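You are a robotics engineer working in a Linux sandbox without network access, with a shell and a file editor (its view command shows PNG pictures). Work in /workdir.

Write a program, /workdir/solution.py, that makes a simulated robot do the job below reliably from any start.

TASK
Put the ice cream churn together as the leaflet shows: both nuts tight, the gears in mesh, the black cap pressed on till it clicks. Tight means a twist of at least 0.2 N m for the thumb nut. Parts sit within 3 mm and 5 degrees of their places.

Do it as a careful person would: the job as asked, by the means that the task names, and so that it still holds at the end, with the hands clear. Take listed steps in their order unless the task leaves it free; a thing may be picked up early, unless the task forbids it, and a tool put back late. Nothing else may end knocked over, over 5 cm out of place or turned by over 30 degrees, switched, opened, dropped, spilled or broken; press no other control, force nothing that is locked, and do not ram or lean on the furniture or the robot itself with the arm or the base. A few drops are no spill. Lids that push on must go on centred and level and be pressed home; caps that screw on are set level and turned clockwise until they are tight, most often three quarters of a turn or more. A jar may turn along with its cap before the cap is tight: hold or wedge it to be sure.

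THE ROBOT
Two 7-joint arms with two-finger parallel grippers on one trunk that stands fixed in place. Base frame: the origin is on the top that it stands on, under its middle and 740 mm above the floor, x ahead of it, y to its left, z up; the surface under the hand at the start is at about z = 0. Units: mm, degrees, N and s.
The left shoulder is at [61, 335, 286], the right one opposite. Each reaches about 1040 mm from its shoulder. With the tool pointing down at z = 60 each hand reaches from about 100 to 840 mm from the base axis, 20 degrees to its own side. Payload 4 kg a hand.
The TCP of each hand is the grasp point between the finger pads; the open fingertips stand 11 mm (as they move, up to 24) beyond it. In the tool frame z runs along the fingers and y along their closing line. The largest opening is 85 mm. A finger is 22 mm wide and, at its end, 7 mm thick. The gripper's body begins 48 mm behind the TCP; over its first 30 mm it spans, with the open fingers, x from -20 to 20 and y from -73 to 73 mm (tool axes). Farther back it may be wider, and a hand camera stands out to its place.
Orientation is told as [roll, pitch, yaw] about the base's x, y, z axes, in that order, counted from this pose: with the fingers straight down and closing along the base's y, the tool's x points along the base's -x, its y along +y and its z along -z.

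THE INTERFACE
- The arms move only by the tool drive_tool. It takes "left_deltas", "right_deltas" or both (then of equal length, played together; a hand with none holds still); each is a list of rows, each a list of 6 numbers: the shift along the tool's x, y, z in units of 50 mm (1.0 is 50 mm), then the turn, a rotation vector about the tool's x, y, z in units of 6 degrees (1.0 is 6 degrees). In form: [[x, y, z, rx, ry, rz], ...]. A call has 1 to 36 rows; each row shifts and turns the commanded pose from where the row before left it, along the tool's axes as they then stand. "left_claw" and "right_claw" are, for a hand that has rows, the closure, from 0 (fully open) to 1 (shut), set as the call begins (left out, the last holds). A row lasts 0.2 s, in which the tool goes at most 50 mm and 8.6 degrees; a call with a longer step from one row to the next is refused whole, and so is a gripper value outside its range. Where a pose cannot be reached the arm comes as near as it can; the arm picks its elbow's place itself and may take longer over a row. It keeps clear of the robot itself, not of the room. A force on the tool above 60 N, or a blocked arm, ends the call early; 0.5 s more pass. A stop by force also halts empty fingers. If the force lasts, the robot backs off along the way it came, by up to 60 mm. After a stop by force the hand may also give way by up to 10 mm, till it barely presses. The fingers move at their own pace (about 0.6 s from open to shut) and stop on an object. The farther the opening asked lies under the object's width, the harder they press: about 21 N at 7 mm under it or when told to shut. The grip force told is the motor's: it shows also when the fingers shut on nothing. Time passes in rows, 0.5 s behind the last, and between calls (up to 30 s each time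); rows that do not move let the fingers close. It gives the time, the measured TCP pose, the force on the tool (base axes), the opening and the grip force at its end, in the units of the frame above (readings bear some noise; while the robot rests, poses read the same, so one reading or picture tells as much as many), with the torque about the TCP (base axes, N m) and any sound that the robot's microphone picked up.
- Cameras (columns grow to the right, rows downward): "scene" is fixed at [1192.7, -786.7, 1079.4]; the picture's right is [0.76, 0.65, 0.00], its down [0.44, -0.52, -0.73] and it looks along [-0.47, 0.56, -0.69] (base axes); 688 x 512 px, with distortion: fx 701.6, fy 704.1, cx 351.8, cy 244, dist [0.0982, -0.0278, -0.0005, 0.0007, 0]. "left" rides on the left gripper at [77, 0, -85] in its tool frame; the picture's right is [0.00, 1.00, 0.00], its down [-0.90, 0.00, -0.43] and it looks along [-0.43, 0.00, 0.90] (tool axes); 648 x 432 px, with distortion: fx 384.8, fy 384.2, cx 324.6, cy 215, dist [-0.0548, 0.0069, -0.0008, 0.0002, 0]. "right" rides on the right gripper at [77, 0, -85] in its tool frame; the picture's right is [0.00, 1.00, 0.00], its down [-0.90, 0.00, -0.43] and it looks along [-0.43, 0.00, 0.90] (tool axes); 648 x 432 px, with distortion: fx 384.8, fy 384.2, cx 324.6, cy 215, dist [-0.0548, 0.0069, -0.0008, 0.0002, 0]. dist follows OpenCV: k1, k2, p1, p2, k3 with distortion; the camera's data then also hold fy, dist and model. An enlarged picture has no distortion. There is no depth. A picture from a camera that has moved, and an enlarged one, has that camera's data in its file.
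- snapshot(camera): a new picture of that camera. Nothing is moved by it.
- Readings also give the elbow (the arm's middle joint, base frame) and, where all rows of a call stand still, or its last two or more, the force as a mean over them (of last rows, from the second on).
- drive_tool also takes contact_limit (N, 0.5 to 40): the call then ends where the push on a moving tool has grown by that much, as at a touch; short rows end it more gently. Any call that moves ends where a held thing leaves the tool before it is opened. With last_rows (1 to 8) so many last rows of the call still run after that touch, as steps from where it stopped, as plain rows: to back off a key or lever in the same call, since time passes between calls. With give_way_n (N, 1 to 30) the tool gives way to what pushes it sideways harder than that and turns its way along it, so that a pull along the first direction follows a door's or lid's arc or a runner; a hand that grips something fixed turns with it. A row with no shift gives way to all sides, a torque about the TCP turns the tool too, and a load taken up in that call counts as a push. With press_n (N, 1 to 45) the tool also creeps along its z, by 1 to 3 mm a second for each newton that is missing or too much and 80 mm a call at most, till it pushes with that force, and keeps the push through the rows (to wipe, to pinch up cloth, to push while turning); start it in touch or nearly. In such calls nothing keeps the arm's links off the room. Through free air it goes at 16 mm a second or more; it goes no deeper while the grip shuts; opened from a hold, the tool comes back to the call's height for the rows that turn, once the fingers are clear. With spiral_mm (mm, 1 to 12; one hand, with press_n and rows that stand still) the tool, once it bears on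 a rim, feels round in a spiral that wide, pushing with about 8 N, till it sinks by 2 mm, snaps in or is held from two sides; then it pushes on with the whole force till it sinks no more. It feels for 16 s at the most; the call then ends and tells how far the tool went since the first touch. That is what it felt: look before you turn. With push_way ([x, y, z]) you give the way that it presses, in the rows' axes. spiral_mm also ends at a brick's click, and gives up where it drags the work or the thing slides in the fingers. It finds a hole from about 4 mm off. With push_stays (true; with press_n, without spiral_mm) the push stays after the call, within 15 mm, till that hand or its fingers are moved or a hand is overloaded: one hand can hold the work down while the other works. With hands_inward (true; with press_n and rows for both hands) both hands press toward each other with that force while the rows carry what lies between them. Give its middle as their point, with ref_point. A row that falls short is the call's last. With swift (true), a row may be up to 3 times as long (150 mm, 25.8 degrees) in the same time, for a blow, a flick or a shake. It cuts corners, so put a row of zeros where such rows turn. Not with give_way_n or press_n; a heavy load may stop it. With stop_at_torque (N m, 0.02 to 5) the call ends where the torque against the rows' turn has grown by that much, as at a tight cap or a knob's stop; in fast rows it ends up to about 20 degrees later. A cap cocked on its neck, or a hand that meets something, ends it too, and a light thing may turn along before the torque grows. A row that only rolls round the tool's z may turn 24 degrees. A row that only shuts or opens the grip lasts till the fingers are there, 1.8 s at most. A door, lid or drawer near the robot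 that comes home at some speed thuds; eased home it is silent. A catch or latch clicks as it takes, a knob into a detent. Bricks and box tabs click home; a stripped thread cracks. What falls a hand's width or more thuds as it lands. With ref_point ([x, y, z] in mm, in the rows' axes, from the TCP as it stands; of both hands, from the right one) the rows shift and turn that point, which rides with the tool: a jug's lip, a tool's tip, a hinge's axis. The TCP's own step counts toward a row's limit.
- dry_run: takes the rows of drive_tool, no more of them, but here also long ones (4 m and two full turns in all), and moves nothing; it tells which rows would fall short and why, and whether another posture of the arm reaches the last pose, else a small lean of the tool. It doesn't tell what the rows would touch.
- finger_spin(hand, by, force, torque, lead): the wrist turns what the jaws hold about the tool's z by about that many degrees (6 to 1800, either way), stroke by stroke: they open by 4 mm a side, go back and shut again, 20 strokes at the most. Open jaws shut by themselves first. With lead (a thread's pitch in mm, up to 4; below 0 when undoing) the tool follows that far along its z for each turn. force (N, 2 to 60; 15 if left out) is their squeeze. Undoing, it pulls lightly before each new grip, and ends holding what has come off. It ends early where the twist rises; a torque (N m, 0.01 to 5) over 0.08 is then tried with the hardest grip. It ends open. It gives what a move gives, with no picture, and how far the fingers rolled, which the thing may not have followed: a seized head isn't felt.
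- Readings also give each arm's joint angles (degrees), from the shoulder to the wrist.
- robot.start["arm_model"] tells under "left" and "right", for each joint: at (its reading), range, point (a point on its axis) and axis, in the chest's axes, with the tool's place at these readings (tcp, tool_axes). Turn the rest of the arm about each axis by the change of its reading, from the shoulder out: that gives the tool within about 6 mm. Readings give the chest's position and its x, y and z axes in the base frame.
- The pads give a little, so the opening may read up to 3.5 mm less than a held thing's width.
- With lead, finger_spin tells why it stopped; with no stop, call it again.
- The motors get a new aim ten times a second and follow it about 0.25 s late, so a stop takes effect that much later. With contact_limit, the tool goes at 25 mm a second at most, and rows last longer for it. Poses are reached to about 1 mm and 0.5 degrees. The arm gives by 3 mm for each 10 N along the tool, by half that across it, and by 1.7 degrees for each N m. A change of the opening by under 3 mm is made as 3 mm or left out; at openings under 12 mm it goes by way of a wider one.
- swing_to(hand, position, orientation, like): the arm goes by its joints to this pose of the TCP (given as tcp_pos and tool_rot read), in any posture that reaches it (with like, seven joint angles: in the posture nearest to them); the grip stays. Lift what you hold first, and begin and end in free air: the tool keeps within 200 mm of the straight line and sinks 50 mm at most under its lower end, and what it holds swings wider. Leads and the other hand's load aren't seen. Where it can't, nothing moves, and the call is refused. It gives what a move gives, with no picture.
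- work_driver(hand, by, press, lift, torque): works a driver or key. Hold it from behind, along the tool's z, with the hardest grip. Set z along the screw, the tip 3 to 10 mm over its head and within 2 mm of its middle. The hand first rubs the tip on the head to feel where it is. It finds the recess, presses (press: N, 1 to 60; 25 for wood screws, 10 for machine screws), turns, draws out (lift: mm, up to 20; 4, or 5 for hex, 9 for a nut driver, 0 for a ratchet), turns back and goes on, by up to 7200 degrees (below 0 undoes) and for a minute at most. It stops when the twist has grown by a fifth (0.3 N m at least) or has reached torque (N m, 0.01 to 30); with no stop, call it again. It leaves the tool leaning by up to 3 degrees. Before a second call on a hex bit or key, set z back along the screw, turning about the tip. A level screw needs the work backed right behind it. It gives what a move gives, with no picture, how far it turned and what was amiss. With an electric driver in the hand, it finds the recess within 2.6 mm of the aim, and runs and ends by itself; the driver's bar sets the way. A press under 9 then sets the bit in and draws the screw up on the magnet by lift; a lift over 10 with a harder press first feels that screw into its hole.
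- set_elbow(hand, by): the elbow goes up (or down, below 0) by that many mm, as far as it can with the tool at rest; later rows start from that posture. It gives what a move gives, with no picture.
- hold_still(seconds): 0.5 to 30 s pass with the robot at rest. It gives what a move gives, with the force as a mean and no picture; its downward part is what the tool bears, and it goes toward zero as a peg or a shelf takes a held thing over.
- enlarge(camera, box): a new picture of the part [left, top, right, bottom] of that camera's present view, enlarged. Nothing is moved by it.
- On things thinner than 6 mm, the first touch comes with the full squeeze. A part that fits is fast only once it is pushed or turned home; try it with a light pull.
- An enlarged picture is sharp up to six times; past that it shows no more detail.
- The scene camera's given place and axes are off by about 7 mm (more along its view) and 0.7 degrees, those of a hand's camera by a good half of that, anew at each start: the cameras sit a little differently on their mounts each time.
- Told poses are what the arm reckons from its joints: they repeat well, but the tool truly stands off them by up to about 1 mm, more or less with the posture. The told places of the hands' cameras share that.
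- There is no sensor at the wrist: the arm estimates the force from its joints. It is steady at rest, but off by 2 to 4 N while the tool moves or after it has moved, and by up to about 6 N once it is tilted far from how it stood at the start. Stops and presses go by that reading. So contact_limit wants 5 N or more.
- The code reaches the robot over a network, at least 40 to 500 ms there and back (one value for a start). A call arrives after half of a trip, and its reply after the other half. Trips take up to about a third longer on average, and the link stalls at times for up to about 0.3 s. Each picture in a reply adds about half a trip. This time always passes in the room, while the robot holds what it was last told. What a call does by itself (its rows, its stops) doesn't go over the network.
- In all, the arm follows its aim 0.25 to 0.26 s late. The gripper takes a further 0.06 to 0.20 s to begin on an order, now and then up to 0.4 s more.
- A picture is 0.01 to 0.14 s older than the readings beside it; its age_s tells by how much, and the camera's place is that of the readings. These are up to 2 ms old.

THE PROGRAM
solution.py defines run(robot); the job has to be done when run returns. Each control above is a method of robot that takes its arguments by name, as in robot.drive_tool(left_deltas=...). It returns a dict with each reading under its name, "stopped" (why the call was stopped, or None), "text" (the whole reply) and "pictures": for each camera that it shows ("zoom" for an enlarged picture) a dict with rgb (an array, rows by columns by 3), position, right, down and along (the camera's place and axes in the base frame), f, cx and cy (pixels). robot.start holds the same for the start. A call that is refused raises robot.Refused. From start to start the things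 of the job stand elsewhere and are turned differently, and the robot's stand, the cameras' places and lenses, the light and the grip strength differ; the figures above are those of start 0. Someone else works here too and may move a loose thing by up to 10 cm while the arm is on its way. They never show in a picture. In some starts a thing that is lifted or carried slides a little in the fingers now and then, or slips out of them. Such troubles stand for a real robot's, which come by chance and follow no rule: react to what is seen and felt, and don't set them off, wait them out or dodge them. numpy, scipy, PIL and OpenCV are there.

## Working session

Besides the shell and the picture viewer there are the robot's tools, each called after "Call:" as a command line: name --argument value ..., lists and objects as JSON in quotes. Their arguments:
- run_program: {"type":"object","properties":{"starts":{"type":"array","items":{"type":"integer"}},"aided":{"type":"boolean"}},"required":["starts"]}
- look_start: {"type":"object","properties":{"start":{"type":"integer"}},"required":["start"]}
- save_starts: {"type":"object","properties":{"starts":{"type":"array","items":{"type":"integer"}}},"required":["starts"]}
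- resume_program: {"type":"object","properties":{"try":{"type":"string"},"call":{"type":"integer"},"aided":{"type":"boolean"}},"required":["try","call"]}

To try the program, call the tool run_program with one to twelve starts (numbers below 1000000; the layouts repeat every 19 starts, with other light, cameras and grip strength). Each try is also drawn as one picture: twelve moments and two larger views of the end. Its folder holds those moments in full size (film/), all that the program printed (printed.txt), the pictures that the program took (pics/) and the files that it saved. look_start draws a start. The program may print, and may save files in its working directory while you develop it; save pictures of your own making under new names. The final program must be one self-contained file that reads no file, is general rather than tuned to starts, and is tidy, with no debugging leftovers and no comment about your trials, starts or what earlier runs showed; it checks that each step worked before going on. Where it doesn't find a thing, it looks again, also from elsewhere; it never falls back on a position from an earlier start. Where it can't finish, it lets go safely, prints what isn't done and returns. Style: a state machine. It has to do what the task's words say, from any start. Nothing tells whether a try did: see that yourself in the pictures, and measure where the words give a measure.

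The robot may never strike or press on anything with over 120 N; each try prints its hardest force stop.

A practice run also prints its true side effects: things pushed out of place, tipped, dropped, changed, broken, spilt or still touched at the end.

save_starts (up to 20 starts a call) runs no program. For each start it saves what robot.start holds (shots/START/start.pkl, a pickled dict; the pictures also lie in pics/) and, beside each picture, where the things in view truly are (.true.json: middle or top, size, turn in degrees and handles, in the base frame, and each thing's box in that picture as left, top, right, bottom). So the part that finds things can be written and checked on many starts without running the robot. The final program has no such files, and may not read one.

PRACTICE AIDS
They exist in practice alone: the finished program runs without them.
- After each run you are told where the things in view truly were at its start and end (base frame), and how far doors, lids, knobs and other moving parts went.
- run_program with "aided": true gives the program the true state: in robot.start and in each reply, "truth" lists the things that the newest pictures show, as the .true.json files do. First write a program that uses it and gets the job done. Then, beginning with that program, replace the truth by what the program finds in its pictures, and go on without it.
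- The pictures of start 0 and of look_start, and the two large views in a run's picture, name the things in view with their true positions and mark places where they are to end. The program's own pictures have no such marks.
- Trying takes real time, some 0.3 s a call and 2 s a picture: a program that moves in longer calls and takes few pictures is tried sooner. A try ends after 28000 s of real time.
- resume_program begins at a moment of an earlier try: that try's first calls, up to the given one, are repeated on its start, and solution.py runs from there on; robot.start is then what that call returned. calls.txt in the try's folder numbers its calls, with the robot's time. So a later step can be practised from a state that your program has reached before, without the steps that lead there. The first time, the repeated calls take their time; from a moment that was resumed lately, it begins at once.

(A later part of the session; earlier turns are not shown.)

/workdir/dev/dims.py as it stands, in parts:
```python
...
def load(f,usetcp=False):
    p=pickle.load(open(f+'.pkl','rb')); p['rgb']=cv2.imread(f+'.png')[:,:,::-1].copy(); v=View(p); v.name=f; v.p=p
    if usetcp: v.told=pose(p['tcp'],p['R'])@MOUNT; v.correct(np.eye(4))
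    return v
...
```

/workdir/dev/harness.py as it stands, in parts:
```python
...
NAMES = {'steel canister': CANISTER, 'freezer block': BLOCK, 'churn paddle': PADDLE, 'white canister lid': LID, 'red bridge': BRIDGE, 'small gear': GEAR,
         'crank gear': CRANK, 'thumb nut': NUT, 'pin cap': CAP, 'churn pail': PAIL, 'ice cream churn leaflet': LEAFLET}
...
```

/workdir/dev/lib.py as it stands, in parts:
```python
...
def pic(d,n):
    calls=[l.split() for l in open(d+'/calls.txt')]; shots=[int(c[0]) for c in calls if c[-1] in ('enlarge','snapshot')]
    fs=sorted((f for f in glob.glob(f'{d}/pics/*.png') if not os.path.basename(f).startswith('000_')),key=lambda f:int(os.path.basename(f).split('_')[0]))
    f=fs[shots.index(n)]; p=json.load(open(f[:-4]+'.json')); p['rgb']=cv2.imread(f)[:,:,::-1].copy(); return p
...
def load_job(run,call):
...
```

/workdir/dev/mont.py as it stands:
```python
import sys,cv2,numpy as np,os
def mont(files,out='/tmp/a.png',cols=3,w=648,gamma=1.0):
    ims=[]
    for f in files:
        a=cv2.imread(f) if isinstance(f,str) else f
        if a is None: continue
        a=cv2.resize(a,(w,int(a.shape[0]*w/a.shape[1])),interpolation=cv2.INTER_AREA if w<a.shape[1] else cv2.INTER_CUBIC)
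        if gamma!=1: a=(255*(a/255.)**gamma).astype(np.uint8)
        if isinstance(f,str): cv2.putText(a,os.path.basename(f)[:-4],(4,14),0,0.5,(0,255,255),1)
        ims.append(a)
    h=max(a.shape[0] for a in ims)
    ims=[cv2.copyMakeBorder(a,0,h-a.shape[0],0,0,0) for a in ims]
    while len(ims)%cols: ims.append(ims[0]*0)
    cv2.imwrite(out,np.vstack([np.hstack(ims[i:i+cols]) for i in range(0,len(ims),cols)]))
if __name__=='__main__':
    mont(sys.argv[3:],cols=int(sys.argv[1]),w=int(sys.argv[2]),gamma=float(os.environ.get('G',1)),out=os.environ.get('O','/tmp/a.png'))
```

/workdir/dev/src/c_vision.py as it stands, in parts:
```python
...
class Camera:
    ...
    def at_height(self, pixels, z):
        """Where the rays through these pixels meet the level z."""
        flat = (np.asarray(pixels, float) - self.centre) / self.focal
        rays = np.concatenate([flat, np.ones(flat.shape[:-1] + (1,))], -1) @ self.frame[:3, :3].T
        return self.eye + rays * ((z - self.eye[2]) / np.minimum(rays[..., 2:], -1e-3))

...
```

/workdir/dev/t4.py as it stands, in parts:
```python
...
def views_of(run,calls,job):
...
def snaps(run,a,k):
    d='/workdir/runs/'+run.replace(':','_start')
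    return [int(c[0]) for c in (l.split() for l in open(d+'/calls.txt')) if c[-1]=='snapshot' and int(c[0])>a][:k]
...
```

```bash
cd /workdir/dev; python3 lv.py 018:122 404 417 a | cut -c1-230 | head -40; echo; python3 lv.py 018:115 243 254 a | cut -c1-230 | head -30; echo;  python3 lv.py 018:118 326 372 a | cut -c1-230 | head -90
```

```text
404 1147s {n6} [418.9 -61.4 380.0] [0.1 0.0 -0.2] [0.3 -1.6 -0.1] 0.0 {stops so far: 1}
405 1147s RECOG pail [550. 116.67 76.] match 0.14 len 521 merit -1385 (598.8 84.6 8.7 yaw 111.0 tilt 1.9)
405 1147s RECOG pail [666.67 23.33 76.] match 0.10 len 405 merit -1781 (621.7 67.3 12.2 yaw 168.5 tilt 1.2)
405 1147s TRACK 125 pail match 0.14 len 506 (596.5 82.4 11.0 yaw 110.7 tilt 0.0) d=[-2.26 -2.16 -0.01] r=[-0.02 -0. -0.25]
405 1147s RECOG paddle [494.24 309.77 81.02] match 0.18 len 11 merit -18 (519.0 347.0 21.2 yaw 120.3 tilt 0.6)
405 1147s RECOG paddle [510. -146.67 76.] match 0.28 len 518 merit -299 (515.1 -151.8 0.3 yaw 35.2 tilt 1.4)
405 1147s RECOG paddle [536.67 -186.67 76.] match 0.26 len 470 merit -339 (515.5 -152.2 -0.2 yaw 35.2 tilt 1.4)
405 1147s RECOG 128_405_recog_paddle [550. -175. 19.] match 0.65 len 1786 merit 1214 (493.9 -222.9 12.9 yaw 125.9 tilt 88.4)
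406 1161s {n8 claw 0.0} [517.3 -150.2 249.8] [-0.3 -0.4 -30.0] [0.4 -2.0 -1.0] 85.1 {stops so far: 1}
408 1166s {n20 claw 0.0} [603.1 -150.2 249.0] [-0.2 0.0 -150.1] [-0.4 -1.7 0.0] 85.1 {stops so far: 1}
409 1166s RECOG 129_409_recog_paddle [560.69 -174.81 15.26] match 0.52 len 1362 merit 600 (494.9 -222.0 12.3 yaw 125.9 tilt 90.0)
409 1166s STATE choose paddle
409 1166s TRUTH [(churn paddle [560.0 -175.0 15.0] 126.0 90)]
409 1166s STATE approach plan right paddle REST from (494.9 -222.0 12.3 yaw 125.9 tilt 90.0) lean 2 grip [0. 22.43 155.] goal (653.3 -80.0 15.0 yaw -24.1 tilt 90.0)
410 1171s {n5 claw 0.68} [611.8 -143.2 176.4] [-0.8 0.0 -147.6] [0.3 -2.2 0.4] 27.2 {stops so far: 1}
412 1174s {n7} [620.6 -134.0 79.7] [-2.6 0.3 -143.9] [0.3 -1.4 0.6] 27.2 {stops so far: 1}
413 1174s TRACK 130 paddle match 0.68 len 572 (493.2 -223.1 13.1 yaw 125.9 tilt 90.5) d=[-1.68 -1.12 0.79] r=[-0.96 -0.12 -0.05]
413 1174s STATE grasp paddle
414 1179s {n13 contact_limit: 6.0} [618.8 -133.0 35.8] [-1.5 -0.6 -144.0] [-1.1 -1.3 3.8] 27.2 {stops so far: 1}
415 1180s {n1 claw 1.0} [619.7 -133.5 35.9] [-1.4 -0.5 -144.1] [1.8 -2.7 3.6] 7.9 {stops so far: 1}
416 1184s {n16} [619.4 -133.0 184.3] [-1.5 -0.5 -144.0] [0.7 -1.6 -1.6] 7.9 {stops so far: 1}
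416 1184s STATE carry paddle
417 1184s HELD 131 paddle match 0.56 len 46 tool axes d=[113.57 0.55 -153.21] r=[-0.44 -75.54 -0.99] hold [-41.43 0.55 -130.79]
417 1184s TROUBLE carry no clear way for the right arm
417 1184s STATE recover paddle
417 1184s STATE carry paddle

243 785s {n1 claw 0.69} [506.8 3.0 136.6] [-0.1 3.1 -132.2] [0.7 -3.2 -1.2] 27.2 
244 787s {n6} [505.7 1.5 168.8] [0.0 3.1 -132.2] [-0.4 -2.1 -0.9] 27.2 
244 787s STATE verify block
245 787s TRACK 065 block match 0.47 len 114 (504.7 0.2 20.7 yaw -131.5 tilt 0.1) d=[-0.37 -0.45 -0.18] r=[0.01 0.07 0.38]
245 787s STATE choose block
245 787s STATE approach plan left block REST from (506.7 -189.1 23.9 yaw -80.9 tilt 90.7) lean 31 grip [-18.16 0. 106.87] goal (664.0 359.7 11.0 yaw -60.0 tilt 0.0)
246 800s {n22} [401.2 -561.0 378.1] [0.0 -0.4 90.2] [-1.3 -1.6 -0.4] 27.2 
247 804s {n19 claw 0.7} [375.4 -115.9 167.1] [8.7 26.7 -168.9] [-1.3 -0.5 -0.2] 26.0 
249 807s {n8} [376.0 -185.0 79.1] [5.0 30.2 -177.5] [0.1 -0.8 0.5] 26.0 
250 807s TRACK 068 block match 0.66 len 409 (508.4 -188.3 24.5 yaw -89.8 tilt 90.1) d=[1.71 0.85 0.61] r=[-1.78 0.59 -0.86]
250 807s STATE grasp block
251 811s {n13 contact_limit: 6.0} [402.1 -185.1 42.3] [7.0 30.0 -177.4] [-0.2 -2.2 1.6] 26.0 
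252 813s {n1 claw 1.0} [402.0 -185.2 42.4] [7.0 30.0 -177.4] [-0.2 -2.2 1.3] 18.0 
253 816s {n15} [401.1 -185.1 177.9] [7.0 30.1 -177.4] [-1.3 -1.1 -1.7] 17.6 
253 816s STATE carry block
254 816s HELD 069 block match 0.49 len 20 tool axes d=[-27.81 0.67 -140.44] r=[-1.47 84.23 1.12] hold [55.67 0.67 -71.27]
254 816s TROUBLE carry no clear way for the left arm
254 816s STATE recover block
254 816s STATE carry block

326 780s RECOG pail [550. 23.33 76.] match 0.20 len 587 merit -866 (526.1 -3.6 9.5 yaw 165.1 tilt 5.0)
326 780s TRACK 101 pail match 0.15 len 459 (530.4 -8.4 11.0 yaw 164.3 tilt 0.0) d=[4.32 -4.81 -0.] r=[0.01 0.01 -0.83]
326 780s RECOG paddle [494.49 210.16 80.94] match 0.06 len 87 merit -724 (490.1 221.0 -0.4 yaw 164.5 tilt 1.9)
326 780s RECOG 103_326_recog_paddle [636.67 213.33 76.] match 0.35 len 542 merit -54 (637.0 225.3 0.7 yaw 102.7 tilt 7.7)
326 780s RECOG paddle [643.33 253.33 76.] match 0.28 len 348 merit -181 (651.7 253.6 -1.5 yaw 12.3 tilt 3.2)
326 780s RECOG 104_326_recog_paddle [643.33 210. 19.] match 0.71 len 1980 merit 1492 (656.9 159.8 16.3 yaw -167.6 tilt 90.9)
327 790s {n8 claw 0.0} [626.7 288.3 247.4] [-0.1 0.1 -75.2] [0.0 -0.5 2.8] 85.2 
329 794s {n16 claw 0.0} [632.9 147.6 245.8] [8.5 18.3 -163.8] [0.7 1.1 2.0] 85.2 
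330 794s RECOG 105_330_recog_paddle [639.16 240.11 15.02] match 0.62 len 1693 merit 1082 (657.2 159.6 15.1 yaw -167.6 tilt 89.7)
330 794s STATE choose paddle
330 794s TRUTH [(churn paddle [640.0 239.0 15.0] 12.0 90)]
330 794s STATE approach plan left paddle final from (657.2 159.6 15.1 yaw -167.6 tilt 89.7) lean 30 grip [0. 24.14 166.05] goal (549.8 -55.5 25.7 yaw 120.0 tilt 0.0)
331 800s {n11 claw 0.68} [625.6 264.8 169.6] [17.4 -13.2 -114.8] [1.4 -0.5 1.9] 28.1 
333 803s {n10} [618.2 342.6 78.5] [-1.6 -29.9 -76.8] [2.3 1.2 3.3] 28.1 
334 803s TRACK 106 paddle match 0.72 len 477 (657.1 159.9 15.3 yaw -168.0 tilt 89.9) d=[-0.07 0.35 0.21] r=[-0.2 -0.04 -0.37]
334 803s STATE grasp paddle
335 807s {n13 contact_limit: 6.0} [623.9 322.5 39.3] [-2.1 -30.1 -77.0] [0.8 3.0 4.0] 28.1 
336 808s {n1 claw 1.0} [624.0 322.5 39.5] [-2.0 -30.1 -77.0] [1.0 2.9 4.5] 5.5 
337 812s {n16} [624.7 322.8 189.6] [-2.0 -29.9 -77.0] [0.6 1.1 0.0] 5.5 
337 812s STATE carry paddle
338 812s HELD 107 paddle match 0.36 len 52 tool axes d=[0.6 0.17 0.52] r=[-0.07 0.47 0.11] hold [-131.13 0.17 104.45]
339 820s {n25} [528.9 -67.5 317.5] [1.1 59.6 -148.9] [-2.5 -1.3 2.4] 5.5 
339 820s STATE align paddle
340 822s {n7} [479.3 -116.0 322.1] [1.1 59.5 -148.9] [-1.5 -1.4 0.7] 5.5 
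342 826s {n12} [456.1 6.2 321.7] [0.1 59.4 -149.8] [-1.0 -1.2 2.0] 5.5 
344 829s {n9} [530.1 -67.3 316.4] [-0.2 59.8 -150.4] [-2.3 -1.6 1.3] 5.5 
345 829s HELD 108 paddle match 0.59 len 45 tool axes d=[-26.26 0.39 -126.39] r=[-0.11 -52.42 -0.18] hold [-157.39 0.55 -21.95]
345 829s TRACK 109 canister match 0.91 len 514 (548.8 -54.1 21.1 yaw 60.2 tilt 0.2) d=[-1.02 1.45 0.18] r=[-0.25 0. 0.]
345 829s TROUBLE align the paddle cant be put in as it is held
345 829s STATE recover paddle
345 829s STATE carry paddle
346 829s HELD 110 paddle match 0.59 len 40 tool axes d=[0.2 0.06 -0.53] r=[-0.01 -0.44 -0.1] hold [-157.19 0.61 -22.48]
347 837s {n21} [625.5 294.2 87.1] [-2.0 22.4 -79.0] [-2.2 1.3 1.3] 0.0 stopped in row 21 (left hand): the held thing left the tool 
347 837s TROUBLE carry the paddle slipped out of the fingers
347 837s STATE recover paddle
348 839s {n8} [630.2 277.6 128.7] [-2.0 22.4 -79.0] [-2.2 2.5 0.9] 0.0 
348 839s STATE choose paddle
348 839s TRUTH [(churn paddle [639.0 237.0 15.0] 13.0 90)]
348 839s STATE survey paddle
349 842s {n12} [640.1 220.4 380.4] [0.2 0.1 -135.0] [1.7 0.9 0.2] 0.0 
351 847s {n15} [540.3 219.5 380.5] [0.0 -0.1 -45.1] [2.0 0.2 -0.6] 0.0 
352 847s RECOG pail [550. 23.33 76.] match 0.20 len 604 merit -848 (526.6 -5.5 11.9 yaw 165.8 tilt 4.9)
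352 847s TRACK 111 pail match 0.16 len 489 (531.4 -9.6 11.0 yaw 163.7 tilt 0.0) d=[4.79 -4.12 0.] r=[-0.01 0.01 -2.08]
352 847s RECOG paddle [494.49 210.16 80.94] match 0.13 len 144 merit -429 (507.1 218.1 -0.1 yaw 6.6 tilt 5.4)
352 847s RECOG paddle [636.67 213.33 76.] match 0.27 len 432 merit -267 (641.2 228.3 1.0 yaw 103.8 tilt 4.1)
352 847s RECOG paddle [643.33 253.33 76.] match 0.27 len 323 merit -213 (650.4 252.5 0.3 yaw 13.5 tilt 3.1)
352 847s RECOG 113_352_recog_paddle [643.33 210. 19.] match 0.71 len 1985 merit 1501 (657.0 158.7 16.8 yaw -166.4 tilt 90.8)
353 856s {n8 claw 0.0} [625.0 286.9 247.4] [-0.4 0.1 -75.2] [0.5 0.5 1.5] 85.2 
355 860s {n16 claw 0.0} [632.4 147.2 246.8] [8.6 18.3 -163.8] [0.2 0.9 1.7] 85.2 
356 860s RECOG 114_356_recog_paddle [637.61 238.7 15.7] match 0.64 len 1729 merit 1141 (657.2 158.5 15.1 yaw -166.5 tilt 89.8)
356 860s STATE choose paddle
356 860s TRUTH [(churn paddle [639.0 237.0 15.0] 13.0 90)]
356 860s STATE approach plan left paddle final from (657.2 158.5 15.1 yaw -166.5 tilt 89.8) lean 30 grip [0. 24.14 166.05] goal (548.8 -54.1 25.7 yaw 120.0 tilt 0.0)
357 866s {n11 claw 0.68} [622.8 263.9 169.1] [17.8 -13.2 -114.1] [0.3 2.9 2.6] 27.6 
359 869s {n10} [615.4 341.5 78.0] [-1.4 -30.1 -75.6] [1.7 0.8 4.1] 27.6 
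360 869s TRACK 115 paddle match 0.72 len 485 (657.1 158.8 15.3 yaw -166.9 tilt 89.9) d=[-0.07 0.24 0.2] r=[-0.19 0.01 -0.41]
360 869s STATE grasp paddle
361 873s {n12 contact_limit: 6.0} [620.4 320.2 38.7] [-1.5 -30.0 -76.1] [0.6 4.4 2.8] 27.6 
362 874s {n1 claw 1.0} [620.6 320.4 38.9] [-1.4 -30.0 -76.1] [0.9 4.6 2.8] 5.5 
363 878s {n16} [621.1 319.8 189.6] [-1.9 -30.0 -75.9] [2.2 0.6 -1.8] 5.5 
363 878s STATE carry paddle
364 878s HELD 116 paddle match 0.56 len 89 tool axes d=[0.21 -0.67 0.41] r=[-0.03 0.27 0.43] hold [-131.52 -0.67 104.34]
365 884s {n25} [526.6 -65.6 317.4] [0.9 59.7 -149.3] [-2.1 -1.0 0.4] 5.5 
365 884s STATE align paddle
366 887s {n7} [476.8 -114.3 321.9] [0.9 59.7 -149.3] [-0.2 -0.1 0.7] 5.5 
368 890s {n12} [454.1 8.1 321.9] [1.0 59.8 -148.7] [-0.3 -1.7 0.4] 5.5 
370 893s {n9} [528.5 -66.7 316.1] [0.8 59.8 -149.2] [-2.6 0.0 -1.2] 5.5 
371 893s HELD 117 paddle match 0.57 len 31 tool axes d=[19.56 0.21 -199.39] r=[-0.11 -83.82 -0.15] hold [-111.96 -0.46 -95.05]
371 893s TRACK 118 canister match 0.92 len 516 (548.9 -54.0 20.9 yaw 60.2 tilt 0.4) d=[0.08 0.06 -0.2] r=[-0.21 -0.03 0.]
371 893s TROUBLE align the paddle cant be put in as it is held
371 893s STATE recover paddle
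371 893s STATE carry paddle
372 893s HELD 119 paddle match 0.59 len 28 tool axes d=[44.06 0.05 -17.81] r=[0. -19.82 -0.07] hold [-67.9 -0.41 -112.85]
372 893s TROUBLE carry no clear way for the left arm
372 893s STATE recover paddle
372 893s STATE put_back paddle
372 893s STATE carry paddle
```

```bash
cd /workdir/dev; python3 lv.py 018:118 305 322 a | cut -c1-250 | head -40; echo; python3 lv.py 018:122 388 400 a | cut -c1-250 | head -30; echo; python3 lv.py 018:118 218 241 a | cut -c1-250 | grep -v RECOG
```

```text
305 735s HELD 097 paddle match 0.61 len 542 tool axes d=[0.05 -0.07 0.08] r=[-0.17 0.07 -0.06] hold [128.31 -0.36 -11.42]
306 738s {n11 contact_limit: 6.0} [606.2 253.1 37.2] [2.4 -14.6 140.3] [-0.1 2.3 3.0] 7.9 
307 740s {n1 claw 0.8} [606.3 253.0 37.5] [2.4 -14.6 140.3] [0.2 1.5 1.7] 16.8 
308 742s {n6} [613.0 249.2 67.9] [2.4 -14.6 140.3] [-1.0 1.6 -0.9] 16.8 
309 744s {n8 claw 0.0} [598.1 208.8 250.0] [-9.5 17.7 139.6] [0.9 -0.2 0.3] 85.2 
311 748s {n12 claw 0.0} [637.6 351.5 228.4] [0.0 0.3 -159.1] [-0.3 -0.8 2.5] 85.2 
312 748s RECOG 098_312_recog_paddle [639.48 225.29 15.49] match 0.65 len 1787 merit 1202 (703.9 173.3 16.0 yaw -128.8 tilt 90.8)
312 748s STATE choose paddle
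312 748s TRUTH [(churn paddle [641.0 224.0 15.0] 51.0 90)]
312 748s STATE approach plan left paddle final from (703.9 173.3 16.0 yaw -128.8 tilt 90.8) lean 46 grip [0. 22.22 170.15] goal (549.8 -55.5 25.7 yaw 90.0 tilt 0.0)
313 752s {n10 claw 0.68} [604.6 332.8 170.3] [16.3 -4.3 -116.1] [1.7 1.1 2.9] 27.1 
315 756s {n14} [547.1 301.3 66.0] [-1.2 -45.7 -37.8] [2.1 1.3 2.8] 27.1 
316 756s TRACK 099 paddle match 0.69 len 426 (705.4 172.0 14.8 yaw -129.0 tilt 90.1) d=[1.5 -1.28 -1.22] r=[0.05 0.84 -0.19]
316 756s STATE grasp paddle
317 760s {n13 contact_limit: 6.0} [574.2 279.4 36.8] [-1.7 -45.1 -37.6] [1.7 0.4 2.8] 27.1 
318 762s {n1 claw 1.0} [574.2 279.5 36.9] [-1.7 -45.2 -37.6] [1.7 0.6 2.8] 5.5 
319 766s {n16} [574.2 278.5 187.3] [-1.7 -45.1 -37.6] [0.6 -0.1 -0.1] 5.5 
319 766s STATE carry paddle
320 766s HELD 100 paddle match 0.65 len 34 tool axes d=[-29.89 -0.13 -198.23] r=[0.1 -78.9 0.12] hold [-134.49 -0.13 -62.21]
321 770s {n15} [617.9 284.3 75.6] [-0.9 32.5 -69.2] [-3.1 0.2 0.9] 0.0 stopped in row 14 (left hand): the held thing left the tool 
321 770s TROUBLE carry the paddle slipped out of the fingers
321 770s STATE recover paddle
322 772s {n8} [627.1 262.2 114.3] [-1.0 32.4 -69.3] [-2.0 0.7 -0.5] 0.0 
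322 772s STATE choose paddle
322 772s TRUTH [(churn paddle [640.0 239.0 15.0] 12.0 90)]
322 772s STATE survey paddle

388 1113s {n23} [398.9 560.2 379.8] [-0.3 -0.1 -89.8] [1.8 -1.8 1.5] 17.3 {stops so far: 1}
389 1116s {n12 claw 0.0} [535.0 -299.8 233.4] [0.1 0.0 149.8] [-0.5 -2.8 -0.7] 85.1 {stops so far: 1}
391 1120s {n12 claw 0.0} [602.4 -150.5 254.0] [0.1 0.3 -150.0] [-1.1 -1.9 1.3] 85.1 {stops so far: 1}
392 1120s RECOG 123_392_recog_paddle [559.74 -175.16 20.3] match 0.50 len 1345 merit 540 (495.5 -221.1 14.4 yaw 126.0 tilt 88.8)
392 1120s STATE choose paddle
392 1120s TRUTH [(churn paddle [560.0 -175.0 15.0] 126.0 90)]
392 1120s STATE approach plan right paddle REST from (495.5 -221.1 14.4 yaw 126.0 tilt 88.8) lean 2 grip [0. 22.43 155.] goal (653.3 -80.0 15.0 yaw -24.1 tilt 90.0)
393 1124s {n5 claw 0.68} [609.6 -143.9 182.4] [-0.6 0.5 -147.5] [0.0 -2.4 -0.4] 28.1 {stops so far: 1}
395 1127s {n7} [620.1 -132.4 85.2] [-1.7 1.2 -144.0] [-0.4 -1.8 -0.2] 28.1 {stops so far: 1}
396 1127s TRACK 124 paddle match 0.63 len 524 (495.9 -221.3 15.0 yaw 126.0 tilt 89.4) d=[0.4 -0.18 0.64] r=[-0.39 0.53 0.04]
396 1127s STATE grasp paddle
397 1132s {n13 contact_limit: 6.0} [620.5 -132.3 39.0] [-1.7 0.7 -144.1] [-0.3 -1.3 0.4] 28.1 {stops so far: 1}
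398 1133s {n1 claw 1.0} [621.1 -131.8 39.0] [-1.7 0.7 -144.1] [-0.6 -1.6 0.5] 5.6 {stops so far: 1}
399 1135s {n16} [621.3 -131.6 88.7] [-1.6 0.8 -144.0] [-0.9 -0.6 -1.0] 0.0 stopped in row 6 (right hand): the held thing left the tool {stops so far: 1}
399 1135s TROUBLE grasp the paddle slipped out of the fingers
399 1135s STATE recover paddle
400 1137s {n8} [621.5 -133.0 133.8] [-1.7 0.7 -144.1] [-1.0 -2.1 0.4] 0.0 {stops so far: 1}
400 1137s STATE choose paddle
400 1137s TRUTH [(churn paddle [560.0 -175.0 15.0] 126.0 90)]
400 1137s STATE survey paddle

218 529s {n5} [581.1 -293.9 171.7] [-0.2 0.0 -58.9] [-1.0 -0.5 -0.8] 39.6 
219 529s TRACK 064 block match 0.58 len 329 (582.9 -298.9 11.8 yaw -59.7 tilt 0.6) d=[0.53 -0.02 0.09] r=[-0.33 -0.3 -0.52]
219 529s STATE grasp block
220 533s {n13 contact_limit: 6.0} [580.1 -293.6 126.1] [-0.2 -0.8 -59.9] [0.0 -2.0 0.6] 39.6 
221 535s {n1 claw 1.0} [580.1 -293.6 126.1] [-0.1 -0.8 -59.9] [-0.1 -2.4 0.8] 18.0 
222 537s {n6} [580.3 -293.7 160.9] [-0.2 -0.7 -59.9] [1.1 -1.5 -2.0] 18.0 
222 537s STATE carry block
223 537s HELD 065 block match 0.52 len 284 tool axes d=[0.05 -0.16 -0.15] r=[-0.04 -0.13 0.01] hold [-3.95 -0.16 113.76]
224 540s {n17} [582.4 -246.7 321.2] [0.0 -0.5 -56.3] [0.7 -0.7 -0.8] 0.0 stopped in row 9 (right hand): the held thing left the tool {heard: thud}
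224 540s TROUBLE carry the block slipped out of the fingers
224 540s STATE recover block
225 541s {n2} [582.4 -246.4 322.0] [0.1 -0.3 -56.3] [1.3 -0.8 -0.9] 0.0 
225 541s STATE choose block
225 541s TRUTH [(block [579.0 -288.0 64.0] -59.0 0) (block [510.0 -94.0 74.0] -135.0 0) (block [591.0 -14.0 74.0] 45.0 0) (block [512.0 -15.0 74.0] 135.0 0)]
225 541s STATE survey block
226 546s {n20} [640.0 -220.1 379.9] [-0.1 -0.1 -180.0] [-1.1 -0.1 -1.3] 0.0 
228 553s {n27} [419.9 -58.3 379.9] [-0.2 -0.3 -0.1] [-1.3 -0.6 -0.8] 0.0 
229 553s TRACK 067 pail match 0.60 len 2614 (550.1 -55.6 11.0 yaw 89.8 tilt 0.0) d=[0.38 -0.51 -0.03] r=[0.03 0.01 0.04]
230 565s {n12 claw 0.0} [555.7 -248.0 286.9] [-0.4 0.2 -60.2] [-0.7 -0.8 0.3] 84.8 
232 570s {n20 claw 0.0} [625.5 -288.4 288.8] [0.1 0.4 179.8] [-0.6 -1.9 -1.7] 84.8 
233 570s STATE choose block
233 570s TRUTH [(block [579.0 -288.0 64.0] -59.0 0) (block [510.0 -94.0 74.0] -135.0 0) (block [591.0 -14.0 74.0] 45.0 0) (block [512.0 -15.0 74.0] 135.0 0)]
233 570s STATE approach plan right block final from (582.2 -293.7 11.7 yaw -58.7 tilt 0.2) lean 0 grip [-4. 0. 113.92] goal (593.8 -99.5 20.5 yaw -45.0 tilt 0.0)
234 575s {n10 claw 0.54} [587.3 -288.8 191.0] [0.1 0.1 131.2] [-1.9 -1.5 0.7] 39.1 
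236 578s {n5} [579.8 -288.8 170.8] [-0.3 0.3 120.9] [-0.4 -1.3 -0.1] 39.1 
237 578s TRACK 072 block match 0.68 len 344 (582.0 -293.8 11.2 yaw -59.2 tilt 0.3) d=[-0.24 -0.14 -0.52] r=[-0.14 0.14 -0.5]
237 578s STATE grasp block
238 582s {n13 contact_limit: 6.0} [579.9 -289.4 125.7] [0.3 0.3 121.0] [-1.0 0.4 0.4] 39.1 
239 583s {n1 claw 1.0} [580.1 -289.3 125.8] [0.2 0.3 120.5] [-0.7 -0.3 0.2] 18.0 
240 584s {n6} [579.4 -289.4 159.2] [0.1 0.4 120.5] [-1.1 0.2 -1.1] 0.0 stopped in row 5 (right hand): the held thing left the tool 
240 584s TROUBLE grasp the block slipped out of the fingers
240 584s STATE recover block
241 587s {n8} [579.4 -289.0 204.4] [0.2 0.3 120.5] [-1.0 -1.9 -2.6] 0.0 
241 587s STATE choose block
241 587s TRUTH [(block [581.0 -294.0 64.0] -59.0 0) (block [510.0 -94.0 74.0] -135.0 0) (block [591.0 -14.0 74.0] 45.0 0) (block [512.0 -15.0 74.0] 135.0 0)]
241 587s STATE survey block
```

```bash
cd /workdir/dev; grep -n "TROUBLE\|DROP" /workdir/runs/018_start114/log.txt | head -5 | cut -c1-150; python3 lv.py 018:114 60 90 aj | cut -c1-420 | head -50
```

```text
67:[58 150s r407 c63] DROP canister rise 100 tilt 16
71:[61 155s r420 c63] TROUBLE carry forced drop
97:[75 192s r497 c74] TROUBLE survey the right arm can't reach
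104:[77 194s r501 c75] TROUBLE survey the right arm can't reach
111:[79 196s r505 c75] TROUBLE survey the right arm can't reach
60 154s {n1 claw 0.77} [408.9 -387.9 259.5] [10.1 -0.3 85.2] [-0.5 0.1 1.7] 20.0 j [77.4 -75.5] {heard: thud}
61 155s {n3} [408.9 -388.0 259.4] [10.1 -0.3 85.2] [-0.5 0.2 1.7] 20.0 j [77.4 -75.5] 
61 155s TROUBLE carry forced drop
61 155s STATE recover canister
62 156s {n2} [409.0 -388.0 260.4] [10.1 -0.3 85.2] [0.4 0.8 0.3] 20.0 j [77.5 -75.5] 
62 156s STATE choose canister
62 156s TRUTH [(steel canister [310.0 -450.0 42.0] -55.0 90)]
62 156s STATE survey canister
63 158s {n6} [419.9 -380.8 380.9] [-0.2 -0.1 90.3] [-1.0 1.6 1.4] 20.0 j [87.5 -77.1] 
64 159s {n1 claw 1.0} [420.2 -380.7 380.7] [-0.2 -0.1 90.3] [-1.3 1.6 1.4] 0.0 j [87.6 -77.1] 
66 167s {n36} [420.4 -69.9 380.5] [-0.2 0.0 -7.4] [-0.2 1.0 -0.3] 0.0 j [91.1 133.3] 
67 168s {n3} [420.2 -60.6 380.9] [0.1 -0.2 0.1] [-0.2 -0.3 0.9] 0.0 j [91.0 139.5] 
68 168s RECOG 013_68_recog_pail [503.33 70. 76.] match 0.61 len 2259 merit 1411 (500.6 44.8 11.0 yaw 89.8 tilt 0.1)
68 168s RECOG pail [643.33 70. 76.] match 0.16 len 200 merit -449 (656.9 30.4 10.9 yaw 54.8 tilt 1.5)
68 168s TRACK 014 pail match 0.62 len 2271 (500.4 45.0 11.0 yaw 89.9 tilt 0.0) d=[-0.12 0.11 -0.] r=[-0.02 -0.02 0.08]
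68 168s RECOG canister [422. -136. 116.] match 0.21 len 150 merit -76 (449.7 -132.9 17.7 yaw 0.7 tilt 10.2)
68 168s RECOG canister [446. -72. 116.] match 0.18 len 163 merit -134 (421.7 -103.4 19.9 yaw -0.2 tilt 13.5)
68 168s RECOG canister [446. 136. 116.] match 0.22 len 155 merit -325 (462.2 144.5 30.7 yaw 1.2 tilt 8.0)
68 168s RECOG 017_68_recog_canister [325. -435. 53.] match 0.61 len 324 merit 197 (364.3 -508.2 40.4 yaw -147.0 tilt 70.5)
69 178s {n12 claw 0.0} [415.7 -373.2 263.3] [-0.1 0.2 -59.8] [0.2 0.7 0.4] 84.7 j [66.3 129.2] 
71 181s {n12 claw 0.0} [417.7 -564.8 281.8] [-0.1 0.2 -119.9] [0.0 0.9 -0.4] 84.7 j [73.2 102.5] 
72 181s RECOG canister [334.54 -462.85 59.57] match 0.19 len 174 merit -269 (306.6 -421.1 74.6 yaw -147.4 tilt 112.0)
72 181s RECOG 018_72_recog_canister [925. -540. 53.] match 0.57 len 112 merit 62 (915.9 -452.7 37.8 yaw -28.2 tilt 68.1)
72 181s RECOG 019_72_recog_canister [100. -360. 53.] match 0.65 len 292 merit 198 (37.9 -395.4 53.5 yaw 153.6 tilt 90.2)
73 188s {n10 claw 0.0} [159.1 -473.5 227.2] [-13.3 6.7 -150.6] [0.3 0.2 0.1] 84.7 j [68.8 95.7] 
75 192s {n24 claw 0.0} [139.2 -400.7 246.5] [-0.7 2.5 -98.1] [1.8 -2.0 0.4] 84.7 j [71.9 139.8] {right hand out of reach approached as far as the arm can: "row 9 (row 9: the arm would meet the robots body; short by 8.0 mm and 5.0 degrees)"}
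75 192s TROUBLE survey the right arm cant reach
75 192s STATE recover canister
76 193s {n2} [139.9 -400.4 248.3] [-0.7 2.6 -98.2] [0.4 -1.2 0.4] 84.7 j [72.3 139.6] 
76 193s STATE choose canister
76 193s TRUTH [(steel canister [310.0 -450.0 42.0] -55.0 90)]
76 193s STATE survey canister
77 194s {n20} [141.3 -400.6 248.1] [-0.7 2.6 -98.7] [0.6 1.0 -0.7] 84.7 j [72.2 139.0] {right hand out of reach approached as far as the arm can: "row 1 (row 1: the arm would meet the robots body; short by 5.0 mm and 2.0 degrees)"}
77 194s TROUBLE survey the right arm cant reach
77 194s STATE recover canister
78 195s {n2} [141.2 -400.4 249.6] [-0.7 2.6 -98.7] [-0.1 0.8 2.2] 84.7 j [72.5 138.9] 
78 195s STATE choose canister
78 195s TRUTH [(steel canister [310.0 -450.0 42.0] -55.0 90)]
78 195s STATE survey canister
79 196s {n20} [141.2 -400.4 249.6] [-0.7 2.6 -98.7] [-0.1 0.9 2.2] 84.7 j [72.5 138.9] {right hand out of reach approached as far as the arm can: "row 1 (row 1: the arm would meet the robots body; short by 6.0 mm and 3.0 degrees)"}
79 196s TROUBLE survey the right arm cant reach
79 196s STATE recover canister
80 197s {n2} [141.1 -400.2 250.7] [-0.7 2.6 -98.7] [0.0 2.0 1.6] 84.7 j [72.8 138.9] 
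80 197s STATE choose canister
80 197s TRUTH [(steel canister [310.0 -450.0 42.0] -55.0 90)]
80 197s STATE survey canister
81 198s {n20} [141.1 -400.2 250.6] [-0.7 2.6 -98.7] [0.0 2.0 1.6] 84.7 j [72.8 138.9] {right hand out of reach approached as far as the arm can: "row 1 (row 1: the arm would meet the robots body; short by 6.0 mm and 3.0 degrees)"}
81 198s TROUBLE survey the right arm cant reach
81 198s STATE recover canister
82 199s {n2} [141.2 -400.2 251.5] [-0.7 2.6 -98.7] [0.4 0.3 0.6] 84.7 j [73.0 138.9] 
```

```bash
cd /workdir/runs/018_start114; python3 /workdir/dev/mont.py 1 1296 ov_017* ov_019*; cd /workdir/dev; python3 - <<'E'
from t4 import *
job=load_job('018:114',62)
ims=[pic('/workdir/runs/018_start114',n)['rgb'][:,:,::-1] for n in (70,72)]
a=cv2.imread('/tmp/a.png'); b=np.hstack([cv2.resize(i,(648,432)) for i in ims]); cv2.imwrite('/tmp/a.png',np.vstack([a,b]))
job=load_job('018:123',42); v=views_of('018:123',snaps('018:123',4,6),job)[2]
print(v.at_height([[2*(695-648),2*112],[2*(695-648)+50,2*112]],10))
m=job.robot.start['arm_model']['left']; print(m['point'][:2],m['axis'][:2],job.robot.start['chest position'])
xs=[]
for n in range(19):
    T=json.load(open(f'/workdir/shots/{n}/pics/000_scene.true.json')); T=T if isinstance(T,list) else T.get('things',T)
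    p=[(round(t['centre'][0]),round(t['centre'][1]),t['name']) for t in T if t['name'] in NAMES and 'leaflet' not in t['name']]
    s=pickle.load(open(f'/workdir/shots/{n}/start.pkl','rb'))
    print(n,min(p),max(p),s['chest position'],np.round(s['arm_model']['left']['point'][1]), {t['name']:t['centre'] for t in T if t['name'] not in NAMES})
E
```

```text
loaded 62 survey
loaded 42 recover
[[-23.46   5.26  10.  ]
 [ 23.64 -41.02  10.  ]]
[[60.0, 330.0, -128.3], [60.5, 335.4, 0.0]] [[0.0, 0.0, -1.0], [0.0959, 0.9954, 0.0]] [-0.2, -0.1, 285.7]
0 (397, 360, 'pin cap') (695, 102, 'crank gear') [-0.2, -0.0, 285.7] [ 61. 335.   0.] {'ice cream churn board': [530.0, 45.0, 17.0]}
1 (439, 307, 'pin cap') (739, 404, 'thumb nut') [-0.1, 0.1, 285.6] [ 60. 335.   0.] {'ice cream churn board': [580.0, 45.0, 17.0]}
2 (480, -292, 'steel canister') (760, 206, 'small gear') [0.1, -0.0, 285.9] [ 58. 335.   0.] {'ice cream churn board': [580.0, 45.0, 17.0]}
3 (413, 254, 'pin cap') (687, 360, 'thumb nut') [0.1, 0.1, 285.7] [ 62. 335.   0.] {'ice cream churn board': [530.0, -55.0, 17.0]}
4 (442, -314, 'freezer block') (762, 217, 'thumb nut') [-0.1, 0.1, 285.7] [ 62. 335.   0.] {'ice cream churn board': [580.0, -55.0, 17.0]}
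5 (394, 400, 'thumb nut') (677, 211, 'thumb nut') [0.0, 0.2, 285.8] [ 57. 335.   0.] {'ice cream churn board': [530.0, 45.0, 17.0]}
6 (375, -262, 'freezer block') (625, 289, 'small gear') [-0.0, 0.0, 285.9] [ 61. 335.   0.] {'ice cream churn board': [480.0, -5.0, 17.0]}
7 (435, 440, 'crank gear') (724, 353, 'small gear') [0.1, -0.2, 285.8] [ 59. 335.   0.] {'ice cream churn board': [580.0, 95.0, 17.0]}
8 (479, 468, 'pin cap') (729, 207, 'small gear') [0.2, -0.1, 285.7] [ 58. 335.   0.] {'ice cream churn board': [580.0, 45.0, 17.0]}
9 (215, -211, 'steel canister') (817, 250, 'crank gear') [-0.2, -0.1, 285.7] [ 60. 335.   0.] {'ice cream churn board': [548.0, 11.0, 17.0]}
10 (349, 378, 'small gear') (679, 211, 'pin cap') [0.1, 0.0, 286.0] [ 59. 335.   0.] {'ice cream churn board': [530.0, 45.0, 17.0]}
11 (387, 107, 'pin cap') (665, 292, 'small gear') [-0.0, 0.1, 285.7] [ 62. 335.   0.] {'ice cream churn board': [530.0, -55.0, 17.0]}
12 (468, 307, 'pin cap') (719, 347, 'thumb nut') [-0.0, -0.1, 285.8] [ 60. 335.   0.] {'ice cream churn board': [580.0, 45.0, 17.0]}
13 (245, -241, 'steel canister') (901, 162, 'crank gear') [0.0, -0.0, 285.8] [ 59. 335.   0.] {'ice cream churn board': [548.0, 11.0, 17.0]}
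14 (192, 145, 'pin cap') (780, -164, 'white canister lid') [-0.1, 0.0, 285.9] [ 61. 335.   0.] {'ice cream churn board': [484.0, 53.0, 17.0]}
15 (231, -209, 'steel canister') (832, 337, 'small gear') [0.1, 0.1, 286.0] [ 57. 335.   0.] {'ice cream churn board': [548.0, 11.0, 17.0]}
16 (400, 298, 'thumb nut') (689, 311, 'crank gear') [-0.0, 0.0, 285.9] [ 61. 335.   0.] {'ice cream churn board': [530.0, -5.0, 17.0]}
17 (431, 227, 'small gear') (722, 165, 'thumb nut') [-0.1, -0.2, 285.7] [ 60. 335.   0.] {'ice cream churn board': [580.0, -5.0, 17.0]}
18 (345, 286, 'thumb nut') (627, 191, 'thumb nut') [0.1, 0.0, 285.7] [ 60. 335.   0.] {'ice cream churn board': [480.0, -5.0, 17.0]}
```

View /tmp/a.png

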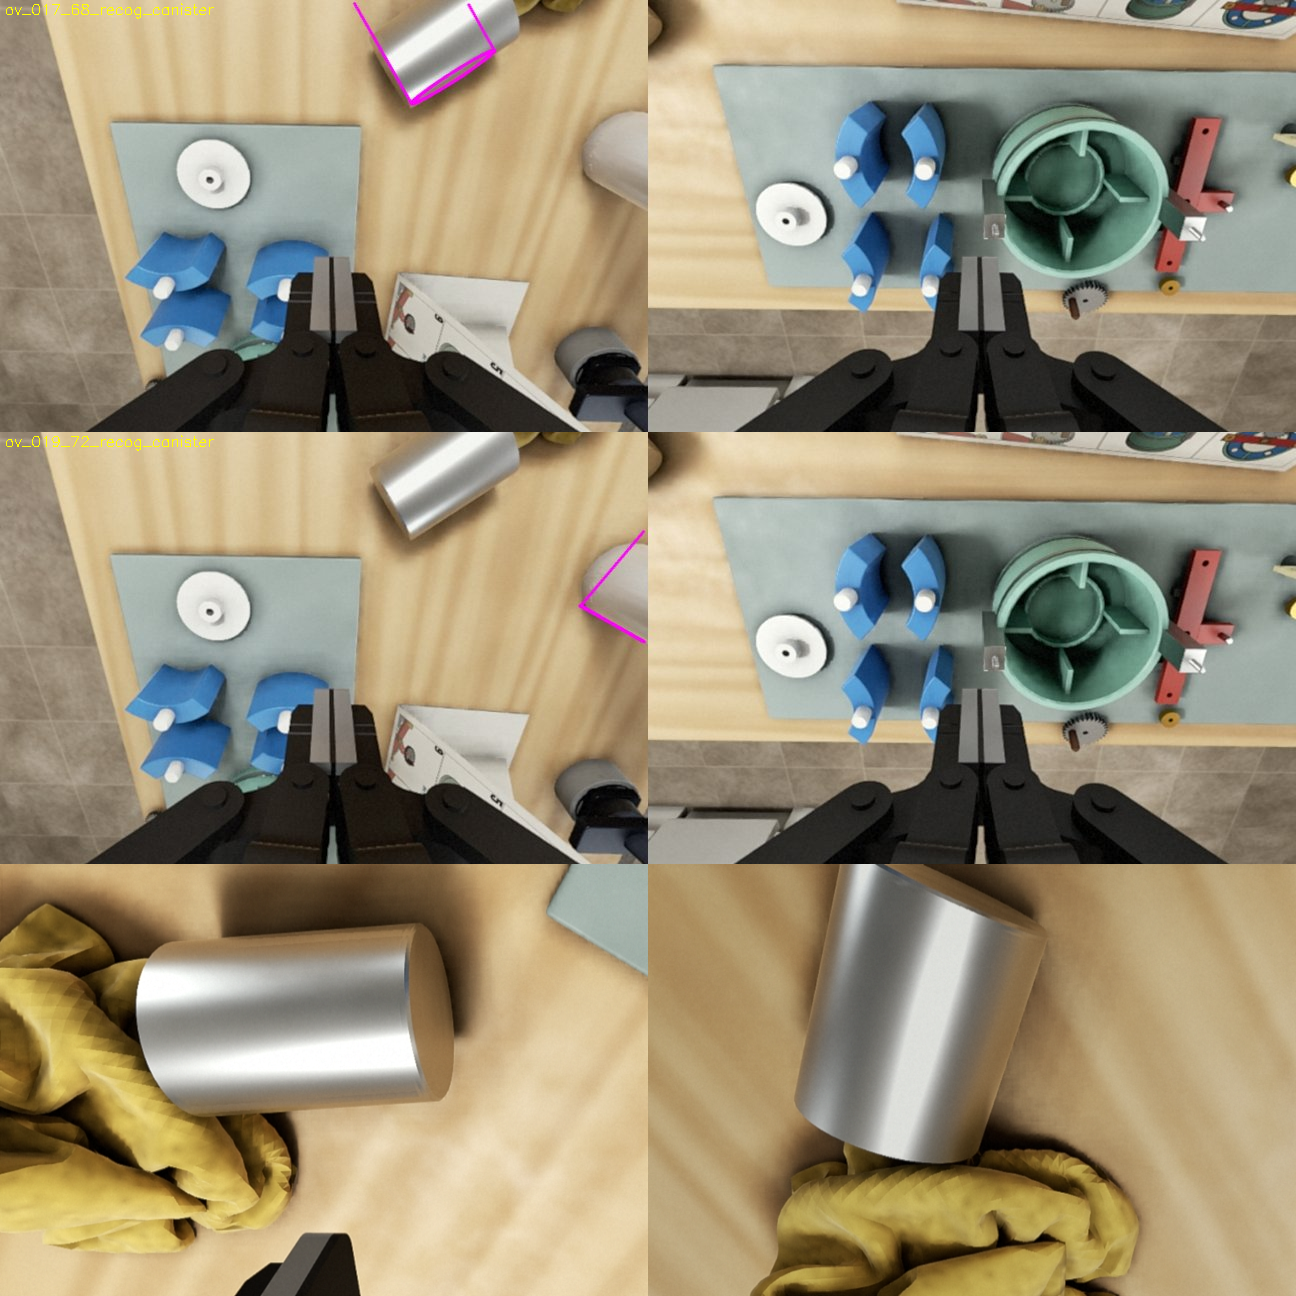

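```bash
cd /workdir/dev; grep -n "TROUBLE\|DROP" /workdir/runs/018_start113/log.txt | tail -6 | cut -c1-150; N=$(grep "DROP paddle" /workdir/runs/018_start113/log.txt | sed 's/\[\([0-9]*\).*/\1/'); python3 lv.py 018:113 $N $((N+22)) r | cut -c1-160 | head -40; python3 - <<E
from t4 import *
job=load_job('018:113',$N+5)
S=snaps('018:113',$N,9); print(S)
mont([pic('/workdir/runs/018_start113',n)['rgb'][:,:,::-1] for n in S],cols=3,w=648)
E
```

```text
476:[322 949s r2104 c429] TROUBLE carry the freezer block slipped out of the fingers
528:[355 1049s r2344 c500] TROUBLE drag no hand could take the freezer block as it lay
629:[427 1247s r2745 c574] DROP paddle rise 56 tilt 11
633:[430 1251s r2755 c574] TROUBLE carry forced drop
737:[462 1497s r3244 c756] TROUBLE survey not every part could be found
844:[497 1760s r3711 c937] TROUBLE survey not every part could be found
427 1247s DROP paddle rise 56 tilt 11
429 1250s {n1 claw 0.76} [394.5 260.7 269.4] [-10.5 0.2 179.9] [0.5 -0.4 2.2] 20.8 {heard: thud}
430 1251s TROUBLE carry forced drop
431 1252s TRUTH [(churn paddle [412.0 434.0 39.0] -90.0 105)]
431 1252s STATE survey paddle
436 1264s RECOG 142_436_recog_pail [480. 46.67 76.] match 0.43 len 1036 merit 212 (447.4 -3.3 4.1 yaw 88.8 tilt 1.1)
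436 1264s TRACK 143 pail match 0.66 len 1666 (450.8 -4.7 11.0 yaw 90.0 tilt 0.1) d=[3.41 -1.4 -0.01] r=[-0.06 -0.03 1.2]
436 1264s RECOG paddle [394.94 260. 81.1] match 0.11 len 128 merit -512 (426.9 266.9 0.3 yaw 43.4 tilt 1.4)
436 1264s RECOG paddle [396.67 386.67 76.] match 0.25 len 453 merit -370 (414.6 407.2 -1.7 yaw 75.0 tilt 7.0)
436 1264s RECOG 145_436_recog_paddle [656.67 133.33 76.] match 0.38 len 129 merit 2 (631.7 97.3 21.2 yaw 90.8 tilt 4.7)
436 1264s RECOG paddle [398.33 408.33 19.] match 0.23 len 452 merit -440 (431.7 401.2 13.4 yaw -85.5 tilt 29.1)
436 1264s RECOG paddle [561.67 -396.67 19.] match 0.16 len 23 merit -50 (617.2 -374.3 87.8 yaw 147.3 tilt 126.4)
436 1264s RECOG 146_436_recog_paddle [340. 0. 19.] match 0.38 len 41 merit 2 (422.9 -5.1 22.6 yaw -101.7 tilt 30.1)
438 1283s RECOG paddle [394.94 260. 81.1] match 0.11 len 263 merit -1024 (429.4 243.1 -0.4 yaw 163.4 tilt 2.4)
438 1283s RECOG paddle [403.33 386.67 76.] match 0.22 len 665 merit -742 (410.8 396.8 -1.7 yaw 72.3 tilt 4.7)
438 1283s RECOG paddle [423.33 426.67 76.] match 0.22 len 673 merit -768 (417.9 400.9 -1.1 yaw 87.6 tilt 4.5)
438 1283s RECOG paddle [398.33 408.33 19.] match 0.26 len 672 merit -456 (386.5 391.9 -0.5 yaw 77.9 tilt 27.3)
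438 1283s RECOG paddle [561.67 -396.67 19.] match 0.16 len 23 merit -50 (617.2 -374.3 87.8 yaw 147.3 tilt 126.4)
438 1283s RECOG paddle [433.33 140. 19.] match 0.21 len 285 merit -374 (451.0 57.0 1.4 yaw 178.3 tilt 29.8)
440 1302s RECOG paddle [394.94 260. 81.1] match 0.11 len 263 merit -1024 (429.4 243.1 -0.4 yaw 163.4 tilt 2.4)
440 1302s RECOG paddle [403.33 386.67 76.] match 0.22 len 665 merit -742 (410.8 396.8 -1.7 yaw 72.3 tilt 4.7)
440 1302s RECOG paddle [423.33 426.67 76.] match 0.22 len 673 merit -768 (417.9 400.9 -1.1 yaw 87.6 tilt 4.5)
440 1302s RECOG paddle [398.33 408.33 19.] match 0.26 len 672 merit -456 (386.5 391.9 -0.5 yaw 77.9 tilt 27.3)
440 1302s RECOG paddle [561.67 -396.67 19.] match 0.16 len 131 merit -288 (606.4 -466.7 0.4 yaw -133.8 tilt 48.2)
440 1302s RECOG paddle [433.33 140. 19.] match 0.21 len 285 merit -374 (451.0 57.0 1.4 yaw 178.3 tilt 29.8)
442 1323s RECOG paddle [394.94 260. 81.1] match 0.11 len 263 merit -1024 (429.4 243.1 -0.4 yaw 163.4 tilt 2.4)
442 1323s RECOG paddle [416.67 393.33 76.] match 0.22 len 765 merit -854 (419.8 397.6 -1.3 yaw 77.4 tilt 0.3)
442 1323s RECOG paddle [416.67 433.33 76.] match 0.22 len 765 merit -854 (419.8 397.6 -1.3 yaw 77.4 tilt 0.3)
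442 1323s RECOG paddle [398.33 408.33 19.] match 0.33 len 659 merit -131 (386.3 396.8 0.3 yaw 76.9 tilt 28.3)
442 1323s RECOG paddle [561.67 -396.67 19.] match 0.16 len 131 merit -288 (606.4 -466.7 0.4 yaw -133.8 tilt 48.2)
442 1323s RECOG paddle [445. 151.67 19.] match 0.31 len 721 merit -238 (399.4 166.0 27.0 yaw 90.3 tilt 90.3)
444 1350s RECOG paddle [394.94 260. 81.1] match 0.11 len 292 merit -1110 (427.8 242.2 -0.6 yaw 165.3 tilt 4.1)
444 1350s RECOG paddle [396.67 386.67 76.] match 0.20 len 679 merit -909 (415.4 400.7 -1.7 yaw 78.4 tilt 1.1)
444 1350s RECOG paddle [416.67 426.67 76.] match 0.20 len 685 merit -943 (416.0 400.0 -2.4 yaw 78.1 tilt 1.1)
444 1350s RECOG paddle [398.33 408.33 19.] match 0.25 len 763 merit -591 (377.4 387.6 -2.7 yaw 104.3 tilt 27.5)
444 1350s RECOG paddle [561.67 -396.67 19.] match 0.16 len 131 merit -288 (606.4 -466.7 0.4 yaw -133.8 tilt 48.2)
444 1350s RECOG paddle [445. 151.67 19.] match 0.28 len 609 merit -328 (561.3 165.6 24.6 yaw -90.7 tilt 88.7)
446 1366s RECOG paddle [394.94 260. 81.1] match 0.11 len 292 merit -1110 (427.8 242.2 -0.6 yaw 165.3 tilt 4.1)
446 1366s RECOG paddle [396.67 386.67 76.] match 0.20 len 679 merit -909 (415.4 400.7 -1.7 yaw 78.4 tilt 1.1)
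446 1366s RECOG paddle [416.67 426.67 76.] match 0.20 len 685 merit -943 (416.0 400.0 -2.4 yaw 78.1 tilt 1.1)
loaded 431 survey
[434, 436, 438, 440, 442, 444, 446, 448, 450]
```

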